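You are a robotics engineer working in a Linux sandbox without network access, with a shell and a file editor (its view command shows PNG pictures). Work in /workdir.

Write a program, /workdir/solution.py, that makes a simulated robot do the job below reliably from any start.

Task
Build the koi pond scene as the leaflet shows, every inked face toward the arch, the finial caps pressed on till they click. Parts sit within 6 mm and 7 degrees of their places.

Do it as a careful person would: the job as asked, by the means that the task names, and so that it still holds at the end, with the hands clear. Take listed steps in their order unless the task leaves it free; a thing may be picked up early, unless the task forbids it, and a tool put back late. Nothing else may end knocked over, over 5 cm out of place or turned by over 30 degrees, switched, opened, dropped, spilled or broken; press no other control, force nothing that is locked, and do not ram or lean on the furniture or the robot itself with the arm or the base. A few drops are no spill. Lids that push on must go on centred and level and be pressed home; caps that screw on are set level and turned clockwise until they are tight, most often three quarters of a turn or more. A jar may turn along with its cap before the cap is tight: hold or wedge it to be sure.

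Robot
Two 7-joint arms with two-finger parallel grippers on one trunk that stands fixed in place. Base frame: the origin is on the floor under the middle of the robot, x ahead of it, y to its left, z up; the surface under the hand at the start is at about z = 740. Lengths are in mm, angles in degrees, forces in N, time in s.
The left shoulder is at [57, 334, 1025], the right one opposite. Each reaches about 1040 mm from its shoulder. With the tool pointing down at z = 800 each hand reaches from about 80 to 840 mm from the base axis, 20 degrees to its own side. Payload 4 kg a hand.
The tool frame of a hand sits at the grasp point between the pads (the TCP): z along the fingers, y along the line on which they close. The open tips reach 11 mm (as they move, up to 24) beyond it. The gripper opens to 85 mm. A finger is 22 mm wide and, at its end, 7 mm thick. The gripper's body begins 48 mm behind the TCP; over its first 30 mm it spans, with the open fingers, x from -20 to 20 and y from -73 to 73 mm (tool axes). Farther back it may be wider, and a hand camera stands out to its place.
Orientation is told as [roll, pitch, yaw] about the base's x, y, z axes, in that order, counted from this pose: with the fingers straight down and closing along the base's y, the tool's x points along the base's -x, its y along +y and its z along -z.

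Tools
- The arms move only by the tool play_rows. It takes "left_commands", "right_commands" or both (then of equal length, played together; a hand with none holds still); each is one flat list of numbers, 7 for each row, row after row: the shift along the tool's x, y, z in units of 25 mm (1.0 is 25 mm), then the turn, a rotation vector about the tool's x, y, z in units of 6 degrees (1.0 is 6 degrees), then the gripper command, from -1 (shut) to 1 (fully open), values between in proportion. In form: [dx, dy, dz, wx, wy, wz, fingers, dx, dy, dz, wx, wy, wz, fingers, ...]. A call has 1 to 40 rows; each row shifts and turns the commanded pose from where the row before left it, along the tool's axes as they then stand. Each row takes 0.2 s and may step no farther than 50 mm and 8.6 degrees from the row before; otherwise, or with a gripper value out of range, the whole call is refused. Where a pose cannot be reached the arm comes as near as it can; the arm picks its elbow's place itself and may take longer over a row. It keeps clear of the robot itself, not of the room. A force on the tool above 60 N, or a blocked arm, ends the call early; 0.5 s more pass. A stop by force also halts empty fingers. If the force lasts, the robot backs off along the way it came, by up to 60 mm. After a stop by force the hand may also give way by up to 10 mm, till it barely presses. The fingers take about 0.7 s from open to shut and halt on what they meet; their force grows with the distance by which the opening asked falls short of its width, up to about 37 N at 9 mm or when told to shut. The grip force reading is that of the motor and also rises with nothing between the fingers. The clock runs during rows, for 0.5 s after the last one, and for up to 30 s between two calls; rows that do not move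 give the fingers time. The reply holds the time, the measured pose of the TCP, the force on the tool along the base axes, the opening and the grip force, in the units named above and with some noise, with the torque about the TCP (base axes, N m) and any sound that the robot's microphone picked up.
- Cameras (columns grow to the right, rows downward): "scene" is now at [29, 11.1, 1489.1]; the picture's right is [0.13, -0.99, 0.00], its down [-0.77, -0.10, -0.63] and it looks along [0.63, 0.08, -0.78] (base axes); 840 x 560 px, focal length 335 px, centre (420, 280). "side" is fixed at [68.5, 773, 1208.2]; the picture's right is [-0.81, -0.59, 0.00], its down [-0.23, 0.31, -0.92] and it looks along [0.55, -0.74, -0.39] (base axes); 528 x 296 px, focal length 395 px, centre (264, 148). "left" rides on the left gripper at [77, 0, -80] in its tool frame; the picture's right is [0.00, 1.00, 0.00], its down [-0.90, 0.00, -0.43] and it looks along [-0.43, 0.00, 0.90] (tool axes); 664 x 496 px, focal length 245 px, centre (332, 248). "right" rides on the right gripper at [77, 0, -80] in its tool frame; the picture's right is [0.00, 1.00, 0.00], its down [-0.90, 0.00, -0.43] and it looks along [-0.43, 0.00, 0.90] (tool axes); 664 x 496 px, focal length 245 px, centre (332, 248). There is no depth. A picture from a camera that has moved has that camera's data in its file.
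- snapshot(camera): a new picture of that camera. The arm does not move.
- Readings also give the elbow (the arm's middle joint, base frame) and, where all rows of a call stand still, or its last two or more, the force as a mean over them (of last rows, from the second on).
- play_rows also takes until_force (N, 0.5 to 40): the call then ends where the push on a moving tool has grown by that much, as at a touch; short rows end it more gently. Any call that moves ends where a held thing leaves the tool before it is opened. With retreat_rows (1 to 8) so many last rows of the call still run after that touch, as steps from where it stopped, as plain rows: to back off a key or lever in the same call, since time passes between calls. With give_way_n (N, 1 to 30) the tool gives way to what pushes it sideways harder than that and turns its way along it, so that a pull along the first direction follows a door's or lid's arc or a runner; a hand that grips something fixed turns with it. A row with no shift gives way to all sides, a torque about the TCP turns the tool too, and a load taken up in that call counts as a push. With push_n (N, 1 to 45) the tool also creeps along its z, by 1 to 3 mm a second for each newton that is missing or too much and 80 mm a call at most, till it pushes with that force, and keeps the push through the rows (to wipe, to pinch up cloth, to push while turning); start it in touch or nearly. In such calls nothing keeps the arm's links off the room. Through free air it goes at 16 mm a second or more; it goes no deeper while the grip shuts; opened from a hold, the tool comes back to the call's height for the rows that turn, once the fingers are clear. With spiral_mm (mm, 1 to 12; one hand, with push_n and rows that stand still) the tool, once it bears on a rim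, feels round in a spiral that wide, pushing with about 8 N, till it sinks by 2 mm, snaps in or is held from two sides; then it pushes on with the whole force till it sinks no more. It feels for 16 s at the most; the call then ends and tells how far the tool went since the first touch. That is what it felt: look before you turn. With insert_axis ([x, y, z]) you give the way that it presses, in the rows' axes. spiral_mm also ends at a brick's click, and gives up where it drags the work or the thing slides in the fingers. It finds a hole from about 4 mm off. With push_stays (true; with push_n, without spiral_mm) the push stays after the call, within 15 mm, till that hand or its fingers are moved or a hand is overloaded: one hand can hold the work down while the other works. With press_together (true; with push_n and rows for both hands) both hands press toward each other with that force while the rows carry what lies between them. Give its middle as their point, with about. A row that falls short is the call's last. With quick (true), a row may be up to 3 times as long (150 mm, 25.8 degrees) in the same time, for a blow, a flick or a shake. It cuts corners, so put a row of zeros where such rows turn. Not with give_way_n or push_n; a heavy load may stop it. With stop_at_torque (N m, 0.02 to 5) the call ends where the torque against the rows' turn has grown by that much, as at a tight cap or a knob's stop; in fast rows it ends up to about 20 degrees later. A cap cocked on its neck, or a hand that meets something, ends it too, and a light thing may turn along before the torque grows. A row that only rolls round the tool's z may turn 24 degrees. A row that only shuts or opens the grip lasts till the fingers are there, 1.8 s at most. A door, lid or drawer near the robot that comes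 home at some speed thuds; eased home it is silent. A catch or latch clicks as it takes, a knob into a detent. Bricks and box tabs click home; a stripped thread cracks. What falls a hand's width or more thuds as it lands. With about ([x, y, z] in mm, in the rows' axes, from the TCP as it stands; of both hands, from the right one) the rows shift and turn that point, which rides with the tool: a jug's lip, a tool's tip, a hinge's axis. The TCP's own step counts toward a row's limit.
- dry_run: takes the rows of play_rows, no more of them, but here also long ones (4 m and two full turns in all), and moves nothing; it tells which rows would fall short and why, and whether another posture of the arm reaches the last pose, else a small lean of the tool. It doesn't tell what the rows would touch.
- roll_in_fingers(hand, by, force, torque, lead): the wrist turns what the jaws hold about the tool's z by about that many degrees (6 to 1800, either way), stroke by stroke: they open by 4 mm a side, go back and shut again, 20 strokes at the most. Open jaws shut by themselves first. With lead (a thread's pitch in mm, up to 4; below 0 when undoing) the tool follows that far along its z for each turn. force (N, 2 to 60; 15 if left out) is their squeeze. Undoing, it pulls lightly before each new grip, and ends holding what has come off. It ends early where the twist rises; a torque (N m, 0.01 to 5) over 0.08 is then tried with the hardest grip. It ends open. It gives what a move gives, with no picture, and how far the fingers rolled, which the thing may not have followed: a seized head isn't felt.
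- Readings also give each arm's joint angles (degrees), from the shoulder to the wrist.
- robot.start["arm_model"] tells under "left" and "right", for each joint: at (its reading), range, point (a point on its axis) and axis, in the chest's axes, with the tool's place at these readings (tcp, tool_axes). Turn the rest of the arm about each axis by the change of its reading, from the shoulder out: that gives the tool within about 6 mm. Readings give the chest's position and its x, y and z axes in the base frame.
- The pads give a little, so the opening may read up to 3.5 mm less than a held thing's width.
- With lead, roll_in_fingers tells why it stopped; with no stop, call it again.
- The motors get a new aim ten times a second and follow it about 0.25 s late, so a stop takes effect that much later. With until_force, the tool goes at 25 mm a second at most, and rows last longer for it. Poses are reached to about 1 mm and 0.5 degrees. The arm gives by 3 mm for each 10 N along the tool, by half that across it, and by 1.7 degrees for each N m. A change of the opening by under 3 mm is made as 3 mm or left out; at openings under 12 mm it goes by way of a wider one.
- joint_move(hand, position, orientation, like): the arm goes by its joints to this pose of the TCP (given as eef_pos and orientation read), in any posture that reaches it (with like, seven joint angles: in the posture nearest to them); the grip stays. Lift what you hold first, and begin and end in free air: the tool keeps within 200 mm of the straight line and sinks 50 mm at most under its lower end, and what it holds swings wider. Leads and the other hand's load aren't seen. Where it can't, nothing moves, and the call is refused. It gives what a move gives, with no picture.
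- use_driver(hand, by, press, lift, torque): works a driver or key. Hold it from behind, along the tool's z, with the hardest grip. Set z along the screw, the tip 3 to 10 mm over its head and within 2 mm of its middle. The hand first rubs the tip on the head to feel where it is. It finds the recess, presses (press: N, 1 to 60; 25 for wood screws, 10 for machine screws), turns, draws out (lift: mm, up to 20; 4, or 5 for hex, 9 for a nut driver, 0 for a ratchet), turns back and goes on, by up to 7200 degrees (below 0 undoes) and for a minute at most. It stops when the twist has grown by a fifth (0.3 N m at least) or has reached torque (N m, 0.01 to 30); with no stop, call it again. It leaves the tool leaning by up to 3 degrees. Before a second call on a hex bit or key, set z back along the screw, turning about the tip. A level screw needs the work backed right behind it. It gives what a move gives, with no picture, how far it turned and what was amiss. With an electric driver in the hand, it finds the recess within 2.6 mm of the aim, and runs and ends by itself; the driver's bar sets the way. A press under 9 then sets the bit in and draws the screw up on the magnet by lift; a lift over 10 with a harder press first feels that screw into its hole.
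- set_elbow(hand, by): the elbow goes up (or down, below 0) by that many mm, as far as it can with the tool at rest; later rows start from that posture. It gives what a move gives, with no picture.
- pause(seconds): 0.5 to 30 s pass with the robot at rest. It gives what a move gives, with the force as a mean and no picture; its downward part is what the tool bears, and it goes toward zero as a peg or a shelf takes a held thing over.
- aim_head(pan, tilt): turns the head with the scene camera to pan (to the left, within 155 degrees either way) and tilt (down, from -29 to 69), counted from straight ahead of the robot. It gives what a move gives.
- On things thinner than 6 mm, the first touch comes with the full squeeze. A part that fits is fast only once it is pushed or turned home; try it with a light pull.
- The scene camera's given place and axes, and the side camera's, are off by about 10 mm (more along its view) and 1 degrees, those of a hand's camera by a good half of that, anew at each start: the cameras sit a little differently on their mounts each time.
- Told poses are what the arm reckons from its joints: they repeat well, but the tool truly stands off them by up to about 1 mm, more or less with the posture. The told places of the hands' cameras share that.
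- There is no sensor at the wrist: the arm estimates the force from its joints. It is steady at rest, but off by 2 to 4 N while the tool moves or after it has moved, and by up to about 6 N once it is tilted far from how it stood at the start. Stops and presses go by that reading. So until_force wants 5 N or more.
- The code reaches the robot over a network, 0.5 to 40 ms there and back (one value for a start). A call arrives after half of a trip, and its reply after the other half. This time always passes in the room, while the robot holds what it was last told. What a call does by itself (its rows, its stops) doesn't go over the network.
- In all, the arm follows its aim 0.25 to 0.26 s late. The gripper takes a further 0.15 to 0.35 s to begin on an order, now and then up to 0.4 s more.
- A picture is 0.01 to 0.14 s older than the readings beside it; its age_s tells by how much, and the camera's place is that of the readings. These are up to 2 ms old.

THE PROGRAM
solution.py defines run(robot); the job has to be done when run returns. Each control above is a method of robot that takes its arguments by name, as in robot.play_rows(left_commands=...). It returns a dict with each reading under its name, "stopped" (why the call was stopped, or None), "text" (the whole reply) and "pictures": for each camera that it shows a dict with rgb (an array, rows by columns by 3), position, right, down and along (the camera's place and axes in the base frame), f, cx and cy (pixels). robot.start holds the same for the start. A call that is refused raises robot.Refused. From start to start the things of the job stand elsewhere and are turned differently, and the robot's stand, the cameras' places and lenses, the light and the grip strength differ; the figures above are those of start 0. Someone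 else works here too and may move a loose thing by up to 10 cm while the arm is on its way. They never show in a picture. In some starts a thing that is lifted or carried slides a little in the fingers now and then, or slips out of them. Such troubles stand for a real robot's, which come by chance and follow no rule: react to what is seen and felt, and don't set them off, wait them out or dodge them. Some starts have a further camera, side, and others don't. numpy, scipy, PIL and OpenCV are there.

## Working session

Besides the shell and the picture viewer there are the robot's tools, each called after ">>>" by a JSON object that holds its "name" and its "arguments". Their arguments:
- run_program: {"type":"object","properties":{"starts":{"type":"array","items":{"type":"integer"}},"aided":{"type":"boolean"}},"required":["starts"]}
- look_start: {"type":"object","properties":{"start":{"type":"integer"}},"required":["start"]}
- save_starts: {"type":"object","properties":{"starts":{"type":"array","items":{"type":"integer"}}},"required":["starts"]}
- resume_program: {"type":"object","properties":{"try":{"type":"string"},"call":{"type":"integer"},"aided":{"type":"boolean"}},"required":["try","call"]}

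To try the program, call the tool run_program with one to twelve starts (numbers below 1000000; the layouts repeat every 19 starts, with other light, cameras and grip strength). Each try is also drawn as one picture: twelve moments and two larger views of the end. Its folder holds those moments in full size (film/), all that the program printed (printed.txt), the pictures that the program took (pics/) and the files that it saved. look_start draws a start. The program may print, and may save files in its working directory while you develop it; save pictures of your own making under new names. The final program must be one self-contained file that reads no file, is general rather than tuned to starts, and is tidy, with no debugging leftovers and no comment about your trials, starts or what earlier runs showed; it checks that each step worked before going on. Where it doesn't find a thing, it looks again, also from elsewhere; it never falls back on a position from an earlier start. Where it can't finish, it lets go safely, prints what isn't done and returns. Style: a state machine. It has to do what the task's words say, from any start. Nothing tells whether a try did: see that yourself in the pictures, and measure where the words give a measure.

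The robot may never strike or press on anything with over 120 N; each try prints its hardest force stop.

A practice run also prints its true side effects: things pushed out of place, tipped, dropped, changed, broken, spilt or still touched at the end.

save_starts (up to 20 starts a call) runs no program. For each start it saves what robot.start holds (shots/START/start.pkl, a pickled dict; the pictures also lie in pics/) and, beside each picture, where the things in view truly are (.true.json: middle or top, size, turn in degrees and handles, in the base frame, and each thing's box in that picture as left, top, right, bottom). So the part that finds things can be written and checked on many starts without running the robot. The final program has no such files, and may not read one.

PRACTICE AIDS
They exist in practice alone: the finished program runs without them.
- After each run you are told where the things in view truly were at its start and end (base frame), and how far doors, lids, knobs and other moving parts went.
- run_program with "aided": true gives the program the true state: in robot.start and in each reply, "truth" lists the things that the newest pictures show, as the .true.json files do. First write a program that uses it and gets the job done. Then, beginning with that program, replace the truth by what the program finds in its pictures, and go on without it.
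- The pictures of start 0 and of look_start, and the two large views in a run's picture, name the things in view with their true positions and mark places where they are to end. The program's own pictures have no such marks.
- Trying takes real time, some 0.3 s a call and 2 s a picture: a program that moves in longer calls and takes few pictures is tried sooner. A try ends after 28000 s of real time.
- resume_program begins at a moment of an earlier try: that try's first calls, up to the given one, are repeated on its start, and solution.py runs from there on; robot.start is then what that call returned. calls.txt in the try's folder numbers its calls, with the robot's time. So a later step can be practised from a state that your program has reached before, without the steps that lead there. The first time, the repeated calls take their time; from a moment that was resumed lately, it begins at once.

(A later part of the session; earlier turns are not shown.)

View /workdir/tmp/a.png

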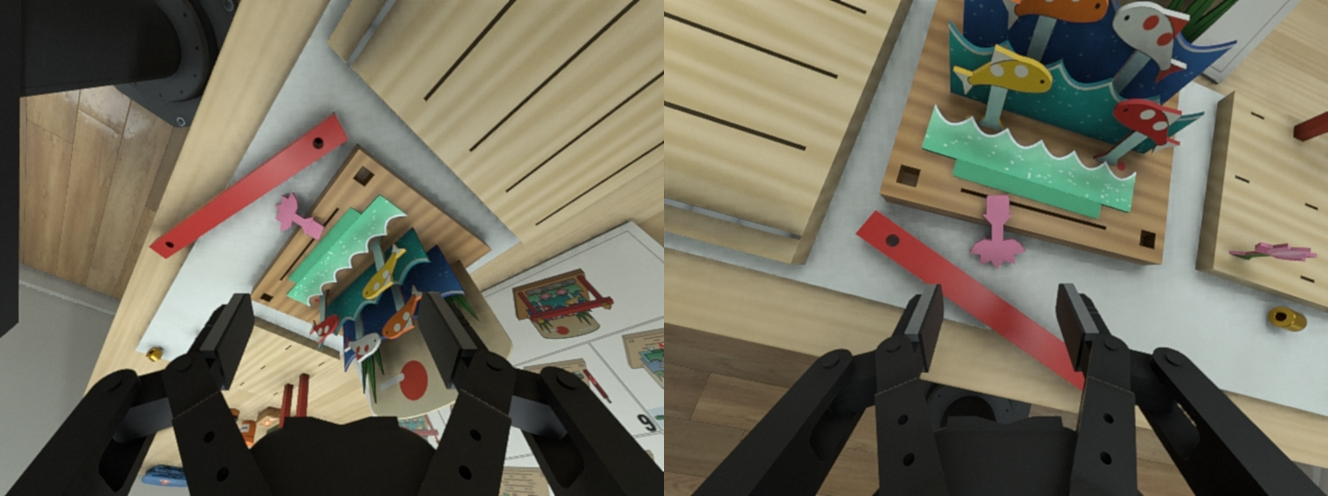

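```bash
cd /workdir; wc -l src/*.py; cat src/g_job.py
```

```text
   110 src/a_geo.py
   262 src/b_vis.py
   213 src/c_arm.py
   356 src/d_models.py
   286 src/d_parts.py
   507 src/e_scene.py
   202 src/f_eyes.py
   457 src/g_job.py
  2393 total
# ---------------------------------------------------------------- the job

HOVER = 14.0                                  # how high a part waits over its hole
SLOT_TRIES = [(0, 0), (1.4, 0), (-1.4, 0), (0, 1.4), (0, -1.4), (2.8, 0), (-2.8, 0)]
PEG_TRIES = [(0, 0), (-3, 0), (3, 0), (0, 3), (0, -3), (-6, 0), (-3, 3), (-3, -3), (3, 3), (3, -3), (-9, 0), (6, 0)]
MOST_FAILURES = 14                            # with one part
MOST_STEPS = 50                               # at one go


class Job:
    """The state machine: each state is a method that returns the next state."""

    def __init__(self, robot):
        self.rig = Rig(robot)
        self.scene = Scene(self.rig)
        self.pilot = Pilot(self.scene)
        self.scout = Scout(self.scene, self.pilot)
        self.tracker = self.rig.tracker
        self.part = self.arm = self.hold = self.offset = self.about = None
        self.steps = self.misses = self.clicks = 0

    def run(self):
        state = self.find_base
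        while state:
            try:
                self.steps += 1
                if self.steps > MOST_STEPS:
                    raise Trouble(f'the {self.part.name} takes too many steps')
                state = state()
            except Exception as trouble:
                state = self.recover(trouble)

    @property
    def planner(self):
        return Planner(self.scene, self.part)

    @property
    def seat(self):
        return self.scene.base @ self.part.seat @ spin(z=self.about)

    @property
    def height(self):
        """How far the held part is above its seat."""
        return (inv(self.seat) @ self.scene.pose(self.part))[2, 3]

    def over_seat(self, height, offset=(0, 0)):
        """The tool's pose with the part's lower end that high over its hole."""
        return self.seat @ shift(*offset, self.part.depth + height) @ self.scene.grasp

    def stooped(self, T):
        """A pose of the tool, turned so that the part leans as it is to be carried."""
        return frame(T[:3, 3], turn((0, -self.part.stoop, 0)) @ T[:3, :3])

    def shun(self, arm, T, text):
        """The trouble to raise when something goes wrong at a pose, which later plans then avoid."""
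        self.part.shunned.append((arm, T))
        return Trouble(text)

    # ---- getting to know the table

    def find_base(self):
        for arm in self.rig.arms:
            arm.grip(OPEN)
            home = self.pilot.lay_by(arm)
            arm.swing(home, arm.posture(home, EASY)[0])
        for arm, x, y in [(self.rig.right, 560, 0), (self.rig.left, 520, 150), (self.rig.right, 450, -200), (self.rig.left, 650, 250)]:
            view = self.pilot.watch(arm, (x, y, 760), (430, 65, 0))
            rough = view and find_base(view, 765)
            if rough is not None:
                self.tracker.place_base(rough)
                self.tracker.update(arm, view)
                if self.tracker.agrees:
                    return self.survey
            self.tracker.placed = False
            self.pilot.park(arm)
        raise Trouble('the base is not to be seen')

    def survey(self):
        """Each hand calibrates itself on the base and finds the parts on its side."""
        for arm in self.rig.right, self.rig.left:
            for spot in (280, 62, 0), (290, 45, -50 * arm.side), (250, 35, 20 * arm.side), (230, 30, -15 * arm.side):
                if self.pilot.watch(arm, self.scene.base[:3, 3], spot) and self.tracker.lost:
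                    self.scout.follow_base()
            self.scout.scan_rack(arm.side)
            if arm is self.rig.right:
                self.scout.scan_ground(Scout.GROUND_VIEWS[:2])
                self.scout.find_leaflet()
            for y, lean in (40, 50), (0, 15):
                if self.pilot.reach(arm, [self.scene.base @ pinch(y * arm.side, 110, lean, arm.side)], OPEN):
                    arm.look()
            self.pilot.park(arm)
        return self.choose

    def reorient(self):
        """Makes sure that the base is where it is thought to be."""
        self.scout.follow_base()
        return self.resume

    # ---- finding and taking a part

    def choose(self):
        """The next part of the leaflet; one that keeps failing waits for the others of its stage."""
        missing = [part for part in self.scene.parts if not part.seated]
        ready = [part for part in missing if part.failures < MOST_FAILURES and all(other.stage in (0, part.stage) for other in missing if other.stage < part.stage)]
        self.part, self.steps, self.misses = min(ready, key=lambda part: (part.stage, 2 * part.failures // MOST_FAILURES), default=None), 0, 0
        return self.locate if self.part else self.finish

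    def locate(self):
        """Takes a close look at where the part should be."""
        part = self.part
        if part.seen is not None:
            part.near = put(part.seen, part.model.middle)
            if not part.strayed and not len(part.rests):
                if self.scout.find_in_rack(part):
                    return self.plan
                if self.scout.follow_base():
                    return self.locate
                part.lose(part.near)
        part.seen = None if part.near is None else self.scout.find_loose(part, part.near)
        return self.search if part.seen is None else self.plan

    def search(self):
        """Looks for the part from more and more places."""
        part = self.part
        if len(part.rests):
            self.scout.scan_ground(Scout.GROUND_VIEWS)
        elif not part.strayed:
            self.scout.scan_rack(part.side)
        if part.seen is not None and self.steps < 10:
            return self.locate
        part.lose(put(self.scene.base, (0, 250 * (part.side or -1), 0)) if part.near is None else part.near)
        part.haunts = part.haunts or self.scout.haunts(part.near)
        for point in part.haunts[:4]:
            part.seen = self.scout.find_loose(part, point)
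            if part.seen is not None:
                part.haunts = []
                return self.plan
        part.haunts, part.failures = part.haunts[4:], part.failures + 2
        raise Trouble(f'the {part.name} is not to be seen')

    def plan(self):
        """Chooses the hand and the hold that leave the most room."""
        part = self.part
        if not isinstance(part, Cap) and any(max(apart(twin, self.scene.base @ part.seat)) < 3 for twin in part.twins(part.seen)):
            return self.tick_off
        choice = self.planner.taking(part.seen)
        if choice is None or part.strayed and part.failures % 5 == 4 and isinstance(part.model, Flat):
            return self.drag
        self.arm, self.hold, part.seen, self.offset = choice
        return self.pick

    def drag(self):
        """Draws a part that is hard to take into the open, with the tips of the shut fingers."""
        part, choice = self.part, self.planner.dragging() if self.part.strayed else None
        part.failures += 1
        if choice is None:
            raise Trouble(f'there is no way to hold the {part.name}')
        arm, T, move = choice
        self.pilot.make_room(arm, T, move @ T)
        if not self.pilot.travel(arm, [shift(z=15) @ T], 0, then=[T, move @ T]):
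            raise self.shun(arm, T, f'the {part.name} is out of reach')
        arm.grip(0)
        arm.steer(shift(z=-8) @ T, step=3, until_force=5)
        arm.steer(move @ arm.pose, step=4, push_n=5)
        arm.steer(frame((*arm.pose[:2, 3], T[2, 3] + 30), T[:3, :3]), step=8)
        part.lose(put(move @ part.seen, part.model.middle))
        return self.locate if part.failures < MOST_FAILURES else self.choose

    def pick(self):
        part, arm, hold = self.part, self.arm, self.hold
        opening = min(hold.width + part.spare, OPEN)
        in_view = hold.width > Cutout.width + 1 and (part.strayed or len(part.rests))

        def before(distance):
            return backed(part.seen @ hold.pose @ shift(y=self.offset), hold, distance)
        if arm.wound:
            self.pilot.unwind(arm, before(0))
        self.pilot.make_room(arm, before(0), before(60))
        if not self.pilot.travel(arm, [before(60 if in_view else 22 if hold.kind == 'usual' else 40)], opening, then=[before(0)]):
            raise self.shun(arm, before(0), f'the {part.name} is out of reach')
        if abs(arm.opening - opening) > 2:
            arm.grip(opening)
        if in_view:
            if not self.scout.find_again(arm.look(), part, 6) and self.misses < 2:
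                self.misses += 1
                return self.locate
            arm.go(before(22), step=12)
        if hold.kind == 'edges':              # down to what it lies on, then up by as much as the tips sink in closing
            sink = tip_at(hold.width) - tip_at(opening)
            arm.steer(before(-6 - sink), step=3, until_force=6)
            arm.steer(arm.pose @ shift(z=-sink))
        else:
            arm.steer(before(0), step=5, until_force=12)
        depth = (inv(before(0)) @ arm.pose)[2, 3]
        if apart(before(0), arm.pose)[0] > 4 and depth < 0:
            trouble = self.shun(arm, before(0), f'the fingers met something at the {part.name}')
            arm.steer(before(30), step=8)
            part.lose(part.near)
            raise trouble
        arm.grip(0)
        leeway = 5 if hold.kind in ('edges', 'aside') else 0
        if not max(hold.width - 4 - leeway, 1) < arm.opening < hold.width + 2.5 + leeway:
            arm.grip(opening)
            arm.steer(before(30), step=8)
            raise Trouble(f'the fingers missed the {part.name}')
        self.scene.take(part, arm, hold.pose @ shift(z=depth * (hold.kind == 'edges')))
        part.shown, self.misses = part.model, 0
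        came = arm.go(shift(z=TAB + 8) @ arm.pose, step=4 if part.strayed else 6)
        self.scene.check_hold()
        if not came:
            raise Trouble(f'the {part.name} did not come up')
        if part.stoop and not part.strayed:
            arm.go(self.stooped(arm.pose), angle=2)
        return self.consider

    # ---- taking it in another way

    def consider(self):
        """Goes on to the seat if the part can be set in as it is held."""
        planner = self.planner
        self.about = planner.best(planner.seatings(self.arm, self.hold._replace(pose=self.scene.grasp)))
        return self.regrip if self.about is None else self.carry

    def regrip(self):
        return self.set_down if isinstance(self.part, Cap) else self.present

    def present(self):
        """Holds the part out to the other hand, which measures how it sits."""
        part, taker = self.part, self.rig.other(self.arm)
        self.pilot.park(taker)
        choice = self.planner.meeting()
        if choice is None:
            raise Trouble(f'the hands cannot meet at the {part.name}')
        if not self.pilot.travel(self.arm, [choice[2] @ self.scene.grasp]):
            raise self.shun(self.arm, choice[2] @ self.scene.grasp, f'the {part.name} cannot be held out')
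        pose, grasp = self.scene.pose(part), self.scene.grasp
        x, y, _ = (pose @ choice[1])[:3, 1]
        azimuth = np.degrees(np.arctan2(y, x) if x + y * self.arm.side > 0 else np.arctan2(-y, -x))
        spots = (230, 20, azimuth + 25 * self.arm.side), (230, 40, azimuth - 25 * self.arm.side)
        views = [view for view in (self.pilot.watch(taker, put(pose, part.model.middle), spot, part) for spot in spots) if view]
        if len(views) < 2:
            raise Trouble(f'the free hand cannot see the {part.name}')
        self.scout.gauge_afresh(views)
        return self.present if apart(grasp, self.scene.grasp)[1] > 25 else self.hand_over

    def hand_over(self):
        part, giver, taker, planner = self.part, self.arm, self.rig.other(self.arm), self.planner
        choice = planner.best(planner.meetings(lambda T: [(0, self.scene.pose(part))]))
        if choice is None:
            raise Trouble(f'the free hand cannot take the {part.name}')
        hold, T, pose = choice
        opening = hold.width + 20
        if not self.pilot.travel(taker, [pose @ T @ shift(z=-60)], opening, then=[pose @ T]):
            raise self.shun(taker, pose @ T, f'the free hand cannot get to the {part.name}')
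        taker.grip(opening)
        self.scene.check_hold()
        if taker.go(pose @ T, step=5, until_force=8):
            taker.grip(0)
        if not max(hold.width - 4, 1) < taker.opening < hold.width + 2.5:
            taker.grip(opening)
            taker.steer(pose @ T @ shift(z=-60), step=10)
            raise self.shun(taker, pose @ T, f'the free hand missed the {part.name}')
        giver.grip(min(self.scene.width + 12, OPEN))
        self.scene.take(part, taker, hold.pose)
        self.arm, self.hold = taker, hold
        giver.go(giver.pose @ shift(z=-70), step=10)
        self.pilot.park(giver)
        return self.consider

    def set_down(self):
        """Lays the part on the mat."""
        self.pilot.park(self.rig.other(self.arm))
        part, arm, pose = self.part, self.arm, self.planner.resting()
        if pose is None:
            raise Trouble(f'there is no place for the {part.name}')
        T = pose @ self.scene.grasp
        if not self.pilot.travel(arm, [shift(z=25) @ T], then=[T]):
            raise self.shun(arm, T, f'there is no way to a place for the {part.name}')
        arm.steer(shift(z=-20) @ T, step=3, until_force=6)
        self.scene.check_hold()
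        self.let_go()
        part.seen, part.strayed = pose, not len(part.rests)
        return self.locate if part.failures < MOST_FAILURES else self.choose

    def let_go(self):
        self.arm.grip(min(self.scene.width + 9.5, OPEN))
        self.scene.held = self.scene.holder = None
        self.arm.go(shift(z=25) @ self.arm.pose, step=8)

    # ---- setting it in

    def carry(self):
        if not self.part.spots:
            self.pilot.park(self.rig.other(self.arm))
        self.pilot.make_room(self.arm, self.over_seat(12), self.over_seat(80), between(self.arm.pose, self.over_seat(80), 0.7))
        if not self.pilot.travel(self.arm, [self.stooped(self.over_seat(HOVER))], then=[self.over_seat(-self.part.depth)]):
            raise self.shun(self.arm, self.over_seat(0), f'there is no way to the seat of the {self.part.name}')
        return self.feel if isinstance(self.part, Cap) else self.align

    def align(self):
        """The free hand measures how the part hangs over its seat."""
        part, observer, grasp = self.part, self.rig.other(self.arm), self.scene.grasp
        self.tracker.loosen(0.4, 0.15)
        own = self.arm.look()
        point = put(self.seat, (0, 0, np.clip(part.model.high[2] / 3, 10, 25)))
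        for spots in part.spots, np.add(part.spots, (15, 5, -30 * observer.side)):
            views = [view for view in (self.pilot.watch(observer, point, spot, part) for spot in spots) if view]
            self.scene.check_hold()
            if views and self.tracker.lost:
                return self.reorient
            if views and self.scout.gauge(views + [own] * isinstance(part, Beam), 0.35):
                return self.consider if max(apart(grasp, self.scene.grasp)) > 7 else self.insert
        if not views:
            self.pilot.unwind(self.arm, self.over_seat(0))
        raise Trouble(f'the free hand does not see the {part.name} over its seat')

    def lower(self, offset, start, end):
        """Comes down over the seat till the part touches something or is at the end height; gives its height."""
        arm, depth = self.arm, self.part.depth
        arm.steer(self.over_seat(start + 2, offset), step=4, angle=2)
        for _ in range(4):
            miss = put(self.seat, (*offset, 0)) - put(self.scene.pose(self.part), (0, 0, min(self.part.model.low[2], 0)))
            if norm(miss[:2]) < 0.55:
                break
            arm.steer(shift(*0.75 * miss[:2], (depth + start - self.height) / 2) @ arm.pose)
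        arm.steer(shift(z=end - self.height) @ arm.pose, step=2, until_force=6)
        self.scene.check_hold()
        return self.height

    def lift(self):
        self.arm.steer(shift(z=self.part.depth + HOVER - self.height) @ self.arm.pose, step=4)
        self.scene.check_hold()

    def insert(self):
        part = self.part
        if self.lower(SLOT_TRIES[self.misses % len(SLOT_TRIES)], 3, 0.8) < part.depth - 5:
            if not isinstance(part, Post):
                self.scout.gauge([self.rig.other(self.arm).look()], 0.25)
            ends = put(inv(self.seat) @ self.scene.pose(part), mesh(0, (part.model.low[1], part.model.high[1]), 0))
            if ends[:, 2].max() < part.depth - 5:
                return self.release
        self.misses += 1
        self.lift()
        if self.misses % 9 == 0:
            raise Trouble(f'the {part.name} does not go in')
        return self.reorient if self.misses % 9 == 3 else self.align

    def feel(self):
        """Finds the peg by touch: a cap sinks much deeper where it slips over it."""
        self.arm.look()
        self.clicks, heights = self.rig.clicks, []
        for offset in PEG_TRIES:
            heights.append(self.lower(offset, 10, -1))
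            best = int(np.argmin(heights))
            if heights[best] < max(*heights, self.part.depth + 1.5) - 3.5:
                if best < len(heights) - 1:
                    self.lift()
                    self.lower(PEG_TRIES[best], 10, -1)
                return self.press
            self.lift()
        raise Trouble(f'the {self.part.name} does not find its peg')

    def press(self):
        """Presses a cap on till it clicks."""
        if self.rig.clicks == self.clicks:
            self.arm.steer(shift(z=-25) @ self.arm.pose, step=1.5, until_force=25)
            self.arm.steer(self.arm.pose)
        self.scene.check_hold()
        return self.release

    def release(self):
        self.let_go()
        self.part.seated = True
        return self.press_home if isinstance(self.part, Cap) and self.rig.clicks == self.clicks else self.check

    def press_home(self):
        """Presses from above, with the fingertips on the shoulder of a cap that has not clicked."""
        part, arm = self.part, self.arm
        poses = [self.scene.base @ part.seat @ shift(z=40) @ spin(z=yaw) @ DOWN @ shift(z=-TIP) for yaw in (0, 90 * arm.side)]
        if self.pilot.travel(arm, poses, 10):
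            arm.grip(10)
            for force in 25, 38:
                if self.rig.clicks == self.clicks:
                    arm.steer(self.scene.base @ part.seat @ shift(z=5) @ frame(R=arm.pose[:3, :3]) @ shift(z=-TIP), step=1.5, until_force=force)
                    arm.steer(shift(z=15) @ arm.pose, step=5)
        if self.rig.clicks == self.clicks:
            part.lose(put(self.seat, part.model.middle))
            raise Trouble(f'the {part.name} does not click')
        return self.check

    def check(self):
        """Makes sure that the part stands in its seat."""
        part, observer = self.part, self.rig.other(self.arm) if self.part.spots else self.arm
        self.tracker.filled.add(part.hole)
        point = put(self.seat, part.model.middle)
        pose = self.scout.find_seated(observer.look(), part)
        for spot in (240, 40, 25 * observer.side), (240, 25, -20 * observer.side):
            if pose is None:
                view = self.pilot.watch(observer, point, spot, part)
                pose = view and self.scout.find_seated(view, part)
        if pose is None:
            part.strayed = True
            pose = self.scout.find_loose(part, point)
        if pose is None:
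            print(f'The {part.name} went in by the feel of it, but is not to be seen.')
        elif not isinstance(part, Cap) and apart(pose, self.seat)[0] > 4.5 or apart(pose, self.seat)[0] > 15:
            self.tracker.filled.discard(part.hole)
            part.lose(put(pose, part.model.middle))
            raise Trouble(f'the {part.name} is not in its seat')
        return self.tick_off

    def tick_off(self):
        self.part.seated = True
        self.tracker.filled.add(self.part.hole)
        return self.choose

    # ---- trouble and the end

    def recover(self, trouble):
        """Tries again, with another grip if need be; in the end the part is laid aside."""
        print(f'Trouble: {trouble}.')
        part, self.steps = self.part, 0
        if part is None:
            print('The scene is not built.')
            return None
        part.failures += 1
        self.scene.setbacks += 1 + isinstance(part, Cap)
        if part.failures < MOST_FAILURES and (self.scene.jolted or part.failures % 3 == 0):
            return self.reorient
        return self.resume

    def resume(self):
        if self.scene.held is None:
            return self.choose
        if self.part.failures > MOST_FAILURES + 2 or isinstance(self.part, Cap) and self.scene.setbacks > 8:
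            return self.give_up
        if self.part.failures >= MOST_FAILURES:
            return self.set_down
        return self.consider if self.scene.setbacks < 2 else self.regrip

    def give_up(self):
        """Lowers the part onto whatever lies below it."""
        self.arm.steer(shift(z=-300) @ self.arm.pose, step=5, until_force=6)
        self.part.lose(put(self.scene.pose(self.part), self.part.model.middle))
        self.let_go()
        return self.choose

    def finish(self):
        self.part = None
        for arm in self.rig.arms:
            self.pilot.park(arm)
        missing = [part.name for part in self.scene.parts if not part.seated]
        print('Not done: ' + ', '.join(missing) if missing else 'The scene is built.')


def run(robot):
    Job(robot).run()
```

```bash
cd /workdir; cat src/c_arm.py src/d_parts.py
```

```text
# ---------------------------------------------------------------- arms

TIP = 24.0                                    # from the grasp point to the shut fingertips
OPEN = 85.0
WRIST = 309.0                                 # from the grasp point back to the wrist's centre
REACH = (270.0, 734.0)                        # usable distances from the shoulder to the wrist's centre
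CAMERA = frame((77, 0, -80), turn((0, -25.3, 0)) @ turn((0, 0, 90)))   # a hand camera in the tool frame
EASY = np.array([-5.0, 35, -40, 80, 25, 70, 120])                      # joint angles with the elbow up and out


def tip_at(opening):
    """How far the fingertips reach beyond the grasp point; they swing on links of 57 mm."""
    return TIP - 57 + np.sqrt(57 ** 2 - (opening / 2 - 6) ** 2)


def hand_boxes(opening):
    """Boxes that hold the hand, as their low and high corners in the tool frame."""
    h, tip = opening / 2, tip_at(opening)
    boxes = [((-20, -40, -80), (20, 40, -48)), ((-38, -45, -120), (38, 45, -80)), ((38, -47, -122), (100, 47, -78)),
             ((-47, -47, -165), (80, 47, -120)), ((-50, -50, -360), (50, 50, -165))]
    for x, inner, outer, back, front in ((11, h, h + 7.5, tip - 38, tip), (7.5, h, h + 13, tip - 38, tip - 4),
                                         (15, h, h + 28, tip - 44, tip - 38), (20, 0.7 * h, h + 36, tip - 54, tip - 44),
                                         (20, 0.5 * h, h + 41, tip - 65, tip - 54), (20, 0.3 * h, h + 48, tip - 77, tip - 65),
                                         (20, 0, 62 + 0.26 * h, -80, tip - 77)):
        outer = min(outer, 73)
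        boxes += [((-x, inner, back), (x, outer, front)), ((-x, -outer, back), (x, -inner, front))]
    return np.array(boxes, float)


def hand_cloud(opening, step, margin=0):
    return np.vstack([box_cloud(box + [[-margin], [margin]], step) for box in hand_boxes(opening)])


def looking(point, distance, elevation, azimuth):
    """The tool pose at which the hand camera faces a point; at azimuth 0 it looks along x."""
    level = frame(R=np.array([[0, 0, 1], [1, 0, 0], [0, 1, 0]], float))
    return frame(point) @ spin(z=azimuth) @ spin(y=elevation) @ shift(-distance) @ level @ inv(CAMERA)


class Arm:
    """One arm: its readings, its calibrated pose and its moves."""

    def __init__(self, rig, name):
        self.rig, self.name = rig, name
        self.side = 1 if name == 'left' else -1
        self.model = {key: np.array(rig.robot.start['arm_model'][name][key], float)
                      for key in ('at', 'range', 'point', 'axis', 'tcp', 'tool_axes')}
        self.chest = frame(rig.state['chest position'], np.array(rig.state['chest axes'], float).T)
        self.shoulder = put(self.chest, (57, 334 * self.side, 0))
        self.aim = self.told
        self.width = self.opening             # the opening that is asked for

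    def read(self, key):
        return np.array(self.rig.state[f'{self.name}_{key}'], float)

    @property
    def opening(self):
        return float(self.read('opening'))

    @property
    def told(self):
        R = Rotation.from_euler('xyz', self.read('orientation'), degrees=True).as_matrix()
        return frame(self.read('eef_pos'), R) @ DOWN

    @property
    def error(self):
        """What turns a told pose into the true one, in the present posture."""
        return self.rig.tracker.arm_error(self)

    @property
    def pose(self):
        return self.error @ self.told

    def chain(self, q):
        """The tool's pose at these joint angles, a point on each joint's axis, and the axes."""
        T, points, axes = self.chest, [], []
        turns = turn(unit(self.model['axis']) * (q - self.model['at'])[:, None])
        for point, axis, R in zip(self.model['point'], unit(self.model['axis']), turns):
            points.append(put(T, point))
            axes.append(T[:3, :3] @ axis)
            T = T @ frame(point - R @ point, R)
        return T @ frame(self.model['tcp'], self.model['tool_axes'].T), np.array(points), np.array(axes)

    def joints(self):
        return self.chain(self.read('joint angles'))[1:]

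    def posture(self, T, q):
        """Joint angles near q that reach a pose, and how many degrees they keep from their limits; -1 if there are none."""
        low, high = self.model['range'].T
        for k in range(40):
            tool, points, axes = self.chain(q)
            miss = np.r_[T[:3, 3] - tool[:3, 3], 5 * turn_of(T @ inv(tool))]
            if k > 8 and norm(miss) < 1:
                return q, np.minimum(q - low, high - q).min()
            J = np.vstack([np.radians(np.cross(axes, tool[:3, 3] - points)).T, 5 * axes.T])
            undo = J.T @ inv(J @ J.T + 0.02 * np.eye(6))
            ease = np.clip(low + 30 - q, 0, None) - np.clip(q - high + 30, 0, None) + (EASY - q) * np.eye(7)[2] * 0.3
            step = undo @ miss + (ease - undo @ J @ ease) * (k < 20)
            q = np.clip(q + step / max(1, np.abs(step).max() / 25), low, high)
        return q, -1.0

    def best_posture(self, T):
        """The posture with the elbow up that reaches a pose most easily."""
        seeds = [np.r_[EASY[:4], wrist] for wrist in ((25, 70, 120), (25, 70, 0), (25, 70, -120), (-60, -50, 120), (-60, -50, -60))]
        return max((self.posture(T, q) for q in seeds), key=lambda found: min(found[1], 25) - 0.03 * norm((found[0] - EASY)[:6]))

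    def slack(self, T):
        """How far the wrist stays inside its reach at this tool pose."""
        distance = norm(put(T, (0, 0, -WRIST)) - self.shoulder)
        return min(distance - REACH[0], REACH[1] - distance)

    @property
    def wound(self):
        """Whether the shoulder or the wrist has wound itself up toward a limit."""
        q = self.read('joint angles')
        return q[1] < 0 or not -140 < q[2] < 60 or abs(q[4]) > 130

    def raise_elbow(self):
        """Brings the elbow up again if it has sunk inward, where it is in the other arm's way, or far outward."""
        line, elbow = unit(put(self.told, (0, 0, -WRIST)) - self.shoulder), self.read('elbow') - self.shoulder
        left = np.cross((0, 0, 1), line)
        if not -20 < np.degrees(np.arctan2(self.side * elbow @ left, elbow @ np.cross(line, left))) < 100:
            self.rig.call('set_elbow', hand=self.name, by=400)

    def rows(self, start, targets, step, angle):
        """Rows that lead the tool along straight lines through told poses."""
        rows = []
        for target in targets:
            d, w = target[:3, 3] - start[:3, 3], turn_of(inv(start) @ target)
            n = int(max(1, np.ceil(norm(d) / step), np.ceil(norm(w) / angle)))
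            for i in range(n):
                R = start[:3, :3] @ turn(w * i / n)
                rows.append([*(R.T @ d / n / 25), *(w / n / 6), np.clip(2 * self.width / OPEN - 1, -1, 1)])
            start = target
        return rows

    def commands(self, rows):
        return {f'{self.name}_commands': [float(v) for row in rows for v in row]}

    def play(self, rows, **options):
        """Plays rows; False if the robot stopped them."""
        for i in range(0, len(rows), 40):
            if self.rig.call('play_rows', **self.commands(rows[i:i + 40]), **options)['stopped']:
                self.aim = self.told
                return False
        return True

    def go(self, target, step=40.0, angle=8.0, **options):
        """Moves straight to a true pose; False if the robot stopped on the way or fell short."""
        target = inv(self.error) @ target
        rows, self.aim = self.rows(self.aim, [target], step, angle), target
        done = self.play(rows, **options)
        distance, angle = apart(self.aim, self.told)
        if distance > 5 or angle > 2.5:
            self.aim = self.told
            return False
        return done

    def steer(self, target, **options):
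        """Like go, but makes up for how far the arm now stands off its aim."""
        self.aim = self.told
        return self.go(target, **options)

    def swing(self, target, like):
        """Goes to a pose by the joints, into a posture like the given one."""
        angles = Rotation.from_matrix((target @ DOWN)[:3, :3]).as_euler('xyz', degrees=True)
        try:
            stopped = self.rig.call('joint_move', hand=self.name, position=target[:3, 3].tolist(),
                                    orientation=angles.tolist(), like=[float(v) for v in like])['stopped']
        except self.rig.robot.Refused:
            return False
        self.aim = self.told
        return not stopped

    def can_go(self, targets):
        if min(self.slack(T) for T in targets) < -2:
            return False
        try:
            return 'fall short' not in self.rig.robot.dry_run(**self.commands(self.rows(self.aim, targets, 1000, 45)))['text']
        except self.rig.robot.Refused:
            return False

    def grip(self, width):
        self.width = width
        self.play(self.rows(self.aim, [self.aim] * 2, 1, 1))

    def look(self):
        """A picture from this hand, which also refines the calibration and the base's place."""
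        self.rig.call('pause', seconds=0.5)
        view = View(self.rig.robot.snapshot(camera=self.name)['pictures'][self.name])
        view.hands = [(inv(arm.pose), hand_boxes(arm.opening)) for arm in self.rig.arms]
        self.rig.tracker.update(self, view)
        return view


class Rig:
    """The robot with its latest readings."""

    def __init__(self, robot):
        self.robot, self.state = robot, robot.start
        self.left, self.right = self.arms = Arm(self, 'left'), Arm(self, 'right')
        self.tracker = Tracker()
        self.clicks = 0

    def call(self, tool, **arguments):
        self.state = getattr(self.robot, tool)(**arguments)
        self.clicks += any(sound in self.state['text'] for sound in ('click', 'snap'))
        return self.state

    def other(self, arm):
        return self.right if arm is self.left else self.left


# ---------------------------------------------------------------- the kit
# A standing part's frame has its origin in the middle of the tab, level with the top of the board
# that it stands in; x points away from its inked face, y to the left and z up.

TAB = 13.5                                    # how deep the parts stand in their holes
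RACK = 3.0                                    # how much lower the racks' tops are than the base's
MAT = np.array([(-185, -370, -29), (115, 345, -20.0)])   # the plate under the kit, as a box in the base's frame
CLUTTER = np.array([(40, -700, -29), (400, -460, 65.0)])  # where other things may stand, likewise
POST_TOP, PEG_TOP = 115.0, 140.0
BEAM_SIZE = np.array([22.0, 244.0, 16.0])
CAP_RADIUS = 9.7


def mirrored(points):
    return [(-y, z) for y, z in points[::-1]]


def oval(y, z, a, b, start, end):
    return [(y + a * np.cos(t), z + b * np.sin(t)) for t in np.radians(span(start, end, 15))]


def rings(*levels):
    return [(x, y, z) for radius, z in levels for x, y in oval(0, 0, radius, radius, 0, 345)]


def foot(width, tab):
    """A lower edge, from left to right in y, with its tab."""
    side = [(tab / 2 - 1, -TAB), (tab / 2, 3 - TAB), (tab / 2, 0), (width / 2, 0)]
    return mirrored(side) + side


def sky():
    return Flat('beige', [('beige', foot(172, 120) + oval(0, 100, 86, 25.5, 0, 180) + [(-86, 0)])],
                [('sun', oval(-18.5, 93.5, 19, 19, 30, 360))])


def wave(ink, height, scallops):
    crest = [(86 - 172 * t / scallops, height - 10 * abs(np.sin(np.pi * t))) for t in span(0, scallops, 0.125)]
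    return Flat(ink, [(ink, crest[-1:] + foot(172, 120) + crest[:1]), (None, crest)], [(ink, [(y, z - 2.8) for y, z in crest])])


def pebbles():
    ys = span(-80.5, 80.5, 2.3)[::-1]
    tops = [12 + (13 if k % 2 else 10.5) * np.sqrt(np.clip(1 - ((ys - 22 * (k - 3)) / 14.5) ** 2, 0, 1)) for k in range(7)]
    return Flat('grey', [('grey', foot(159, 120) + list(zip(ys, np.max(tops, 0))) + [(-79.5, 0)])])


def koi(ink, fins, rise, facing):
    body = [(5, 42.9), (14, 44.1), (22, 46.6), (27, 50.1), (28.3, 54.3), (27.4, 58.2), (23, 61.6), (17.4, 63.3), (10.8, 63.7), (4, 63.2)]
    lines = [(ink, body), (fins, [(4, 63.2), (-7.2, 64.6), (-7.9, 55.4)]), (ink, [(-7.9, 55.4), (-17.9, 43.2)]),
             (fins, [(-17.9, 43.2), (-29.2, 42.9), (-23.4, 37.4), (-20.9, 27.1), (-16.7, 37.1)]),
             (ink, [(-16.7, 37.1), (-11.4, 40.1), (-5, 41.9)])]
    lines = [(name, [(y, z + rise) for y, z in line]) for name, line in lines]
    lines += [('stalk', [(-5, 41.9 + rise), (-5, 9.5), (-10, 0)]), (ink, foot(20, 16)), ('stalk', [(10, 0), (5, 9.5), (5, 42.9 + rise)])]
    spots = [(fins, oval(y, z + rise, 3.7, 3.7, 0, 360)) for y, z in ((9.7, 58), (-3.8, 53.5))]
    if facing < 0:
        lines, spots = ([(name, mirrored(line)) for name, line in some[::-1]] for some in (lines, spots))
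    return Flat(ink, lines, spots)


def lily():
    petals = [(4, 21), (10.3, 20), (17.3, 23.2), (22, 30.8), (13.4, 31.7), (13.7, 40.8), (5.3, 37.2), (0, 45.8)]
    stem = [(10, 0), (4, 8), (4, 21)]
    return Flat('pink', [('pink', foot(20, 16)), ('reed', stem), ('pink', petals + mirrored(petals[:-1])), ('reed', mirrored(stem))])


def reed():
    blades = [(15.3, 59), (17.6, 86), (5.3, 49), (4.7, 67), (0, 108.5), (-4.9, 67), (-5.9, 58), (-17.4, 94), (-15.7, 63.5), (-11, 0)]
    return Flat('reed', [('reed', foot(22, 16) + blades)])


def post(bottom):
    peg = rings(*[(3.75, z) for z in span(POST_TOP, PEG_TOP - 2, 7)], (2.4, PEG_TOP))
    return Solid(('lacquer', mesh((-7, 7), (-7, 7), (bottom, POST_TOP))), ('peg', peg))


def beam():
    return Solid(('lacquer', mesh((-0.5, 0.5), (-0.5, 0.5), (0, 1)) * BEAM_SIZE))


def cap():
    return Finial(('gold', rings((CAP_RADIUS, 0), (CAP_RADIUS, 7), (CAP_RADIUS, 14), (4, 20))), ('gold', rings((4, 20), (0.7, 26))))


def leaflet_corner():
    """The leaflet's lower right corner, with its drawing of the scene from above."""
    return Flat('white', [(None, [(0, 0), (160, 0), (160, 90), (0, 90), (0, 0)])],
                [('peg', [(152.8, 22), (152.8, 80.5), (68.7, 80.5), (68.7, 22)]), ('red', [(66.5, 21.5), (66.5, 12.5), (155.3, 12.5), (155.3, 21.5)])])


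# A hold is the tool's pose in a part's frame, with the width between the fingers and what speaks against it.
# Its kind is 'usual', 'faces' or 'edges', or 'aside' if it serves only to move the part.
Hold = collections.namedtuple('Hold', 'pose width cost kind')


def pinch(y, z, lean, side):
    """The tool's pose with its fingertips at (0, y, z), closing along x and leaning toward one side."""
    return shift(0, y, z) @ spin(x=-side * lean) @ spin(z=90 * side) @ DOWN @ shift(z=-TIP)


def face_holds(cloud, closing, kind):
    """Holds from all round on the two faces that lie across the y axis of the rotation `closing`."""
    across = cloud @ closing[:, 1]
    width, boxes = np.ptp(across), hand_boxes(np.ptp(across) + 8)
    for angle in range(0, 360, 15):
        R = closing @ turn((0, angle, 0))
        X = cloud @ R
        face = X[across > across.max() - 0.1]
        for x, depth in mesh(span(face[:, 0].min(), face[:, 0].max(), 7), (11, 20, 31)):
            strip = face[np.abs(face[:, 0] - x) < 11]
            tips = np.array([x, across.max() - width / 2, strip[:, 2].min() + depth])
            pad = strip[strip[:, 2] < tips[2]]
            if len(pad) > 8 and box_gap(boxes, X - tips + (0, 0, TIP), 4) > 3:
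                cost = 2 + max(0, 26 - len(pad)) / 6 + norm(pad.mean(0) - face.mean(0)) / 35
                yield Hold(frame(R @ tips, R) @ shift(z=-TIP), width, cost, kind)


def edge_holds(polygon):
    """Holds on two opposite edges of a board, from either face; the fingertips are level with that face."""
    rim = np.vstack([polygon, trace(polygon, 1.0)[0]])
    for roll, side in mesh((0, 90, 180, 270), (90, -90)):
        R = turn((roll, 0, 0)) @ turn((0, side, 0))
        x, y, _ = (rim @ R).T
        for centre in span(x.min() - 6, x.max() + 6, 3):
            pad, wider = np.abs(x - centre) < 11, np.abs(x - centre) < 13.5
            low, high = y[pad].min(), y[pad].max()
            one, other = x[pad & (y < low + 0.6)], x[pad & (y > high - 0.6)]
            skew = max(one.min() - other.max(), other.min() - one.max())
            if 7 < high - low < OPEN - 7 and skew < 0.12 * (high - low) and np.ptp(y[wider]) < high - low + 1.5:
                cost = 3 + abs(centre - x.mean()) / 30 + (high - low) / 60 - min(max(np.ptp(one), np.ptp(other)), 20) / 10
                yield Hold(frame(R @ (centre, (low + high) / 2, -Flat.HALF), R) @ shift(z=-tip_at(high - low)), high - low, cost, 'edges')


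class Part:
    """A part of the kit and its seat in the base's frame.

    A subclass tells how thick it is between the fingers and how much wider they open, how deep it goes in,
    how it may be held, from where it is watched at its seat and along which axes it may slide in the grip.
    """
    stage = 0                                 # the parts of earlier stages have to be in before it
    side = 0                                  # of the base, on which its rack stands
    tab = np.zeros((0, 3))                    # points on its tab as it stood in the rack, in the base's frame
    turns = (0,)                              # about z, which make no difference at the seat
    rests = ()                                # how it lies when it is unpacked
    shown = None                              # its looks in the rack, if they differ
    berth = 45                                # how wide it is carried round the parts that are in
    stoop = 0                                 # by how many degrees it leans toward the robot while it is carried
    sure = 0.45                               # the score from which it counts as found where it may be anywhere

    def __init__(self, name, model, seat, hole=None):
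        self.name, self.model, self.seat, self.hole = name, model, seat, hole
        self.shown = self.shown or model
        self.seen = None                      # its pose when it was last seen
        self.near = None                      # where to look for it when it is lost
        self.haunts = []                      # where to look after that
        self.strayed = False                  # whether it may lie any way up
        self.seated = False
        self.failures = 0
        self.shunned = []                     # the arms and their poses with which something went wrong

    def twins(self, pose):
        """The poses that cannot be told from this one."""
        return [pose]

    def lose(self, near):
        self.seen, self.near, self.strayed, self.seated, self.shown = None, near, True, False, self.model


class Cutout(Part):
    """A flat part that waits in a rack on one side of the base."""
    width, spare, depth, spots, berth = 3.0, 17, TAB, [(225, 30, 0)], 14
    play = np.array([0, 3, 3, 3, 0, 0])

    def __init__(self, name, model, hole, side, hold, leans):
        """It is held at the point `hold` of its face; the tool's lean lies between two, the first of them the better."""
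        super().__init__(name, model, shift(*HOLES[hole][:2]), hole)
        self.side, self.hold, self.leans = side, hold, np.linspace(*leans, abs(leans[1] - leans[0]) // 4 + 1)

    def attitudes(self):
        return attitudes(12, span(0, 348, 12)) @ turn((0, -90, 0))

    def usual_holds(self, arm):
        return [Hold(pinch(*self.hold, lean, arm.side), self.width, 0.12 * k, 'usual') for k, lean in enumerate(self.leans) if arm.side == self.side]

    def other_holds(self):
        return [hold for side in (90, -90) for hold in face_holds(self.model.cloud, turn((0, 0, side)), 'faces')] + list(edge_holds(self.model.polygon))


class Backdrop(Cutout):
    """A panel that is too large for the fingers once it lies flat; it is carried leaning toward parts that would catch it."""
    stoop = 4


class Post(Cutout):
    stage, width, spots, berth = 1, 14.0, [(230, 30, 0)], 30
    play = np.array([0.2, 3, 3, 3, 0, 0])
    shown = post(0)

    def attitudes(self):
        return attitudes(8, (0, 30, 60))

    def twins(self, pose):
        return [pose @ spin(z=angle) for angle in ((0, 90, 180, 270) if self.strayed else (0,))]

    def other_holds(self):
        return list(face_holds(self.model.cloud, turn((0, 0, 90)), 'faces'))


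class Beam(Part):
    stage, width, spare, depth, spots = 2, BEAM_SIZE[0], 14, PEG_TOP - POST_TOP, [(260, 15, -35), (260, 15, 35)]
    play = np.array([1, 3, 3, 2, 0, 0.4])
    rests = turn(mesh(0, 0, span(-90, 85, 5)))

    def attitudes(self):
        return attitudes(6, (0, 90)) @ turn((90, 0, 0))

    def twins(self, pose):
        return [pose @ spin(z=angle) @ over for angle in (0, 180) for over in (np.eye(4), shift(z=BEAM_SIZE[2]) @ spin(y=180))]

    def usual_holds(self, arm):
        return [Hold(pinch(0, 2.5 + 11 * np.sin(np.radians(lean)), lean, arm.side), self.width, 0.12 * k, 'usual') for k, lean in enumerate((10, 20, 0))]

    def other_holds(self):
        return [*face_holds(self.model.cloud, turn((0, 0, 90)), 'faces'), *face_holds(self.model.cloud, turn((90, 0, 0)), 'aside')]


class Cap(Part):
    stage, width, spare, depth, spots = 3, 2 * CAP_RADIUS, 9, PEG_TOP - POST_TOP - BEAM_SIZE[2], []
    play = np.array([0.5, 0.5, 3, 0, 0, 0])
    turns, sure = range(-180, 180, 15), 0.65
    rests = np.vstack([turn(mesh(0, 0, span(0, 345, 15) if tilt else 0)) @ turn((0, tilt, 0)) for tilt in Finial.TILTS])

    def attitudes(self):
        return np.vstack([self.rests, attitudes(22.5, (0,))])

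    def twins(self, pose):
        """Its x axis points as far down as it can, unless it stands upright."""
        down = np.degrees(np.arctan2(-pose[2, 1], -pose[2, 0]))
        return [pose @ spin(z=angle) for angle in (range(0, 360, 30) if pose[2, 2] > 0.8 else (down,))]

    def usual_holds(self, arm):
        """Across the cap, leaning toward its point, which faces the hand's camera."""
        return [Hold(shift(CAP_RADIUS - 1.5 - 11 * np.sin(np.radians(lean)), 0, 2 + 11 * np.cos(np.radians(lean))) @ spin(y=lean + 90) @ spin(z=180) @ shift(z=-TIP),
                     self.width, 0.12 * k, 'usual') for k, lean in enumerate((20, 28, 12, 4, 35, 90, 65))]

    @property
    def other_holds(self):
        """For a cap that lies awkwardly: from above and all round, best across its axis; it may stick out of the fingers."""
        pose, holds = spin(y=np.degrees(np.arccos(np.clip(self.seen[2, 2], -1, 1)))) @ shift(z=-Finial.HEART), []
        floor = put(pose, self.model.cloud)[:, 2].min()
        for yaw, lean, aside in mesh(0 if pose[2, 2] > 0.8 else span(0, 345, 15), (0, 25, -25), (0, 6, -6, 12, -12)):
            T = spin(z=yaw) @ shift(aside, 0, floor + 1.5 + 11 * abs(np.sin(np.radians(lean)))) @ DOWN @ spin(y=lean)
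            x, y, z = put(inv(T) @ pose, self.model.cloud).T
            y = y[(np.abs(x) < 11) & (z < 0)]
            if len(y) > 20 and np.ptp(y) > 17:
                cost = 1 + min(5 * abs(T[:3, 1] @ pose[:3, 2]), 4) + abs(aside) / 6 + abs(lean) / 20
                holds.append(Hold(inv(pose) @ T @ shift(0, (y.min() + y.max()) / 2, -TIP), np.ptp(y), cost, 'aside'))
        return holds


def kit():
    """The parts in the leaflet's order."""
    reeds, lilies, posts, caps = reed(), lily(), post(-TAB), cap()
    return [Cutout('left reed', reeds, 5, -1, (0, 58), (25, 57)),
            Cutout('right reed', reeds, 6, -1, (0, 62), (4, 32)),
            Backdrop('sky', sky(), 0, 1, (8, 98), (20, 44)),
            Cutout('blue wave', wave('blue', 70, 4), 1, 1, (75, 35), (60, 48)),
            Cutout('orange koi', koi('orange', 'white', 18, -1), 7, -1, (0, 66), (12, 48)),
            Cutout('white koi', koi('white', 'sun', 18, 1), 8, -1, (0, 66), (4, 36)),
            Cutout('teal wave', wave('teal', 52.5, 5), 2, 1, (70, 28), (54, 46)),
            Cutout('yellow koi', koi('yellow', 'white', 0, -1), 9, -1, (0, 48), (12, 48)),
            Cutout('red koi', koi('red', 'white', 0, 1), 10, -1, (0, 48), (4, 36)),
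            Cutout('green wave', wave('green', 36.5, 6), 3, 1, (0, 21), (2, 14)),
            Cutout('left lily', lilies, 11, -1, (0, 27), (8, 40)),
            Cutout('right lily', lilies, 12, -1, (0, 27), (4, 36)),
            Cutout('pebbles', pebbles(), 4, 1, (62, 9), (24, 40)),
            Post('left post', posts, 13, -1, (0, 80), (12, 48)),
            Post('right post', posts, 14, -1, (0, 80), (4, 28)),
            Beam('beam', beam(), shift(SOCKETS[0][0], 0, POST_TOP)),
            Cap('left cap', caps, shift(*SOCKETS[0], POST_TOP + BEAM_SIZE[2])),
            Cap('right cap', caps, shift(*SOCKETS[1], POST_TOP + BEAM_SIZE[2]))]
```

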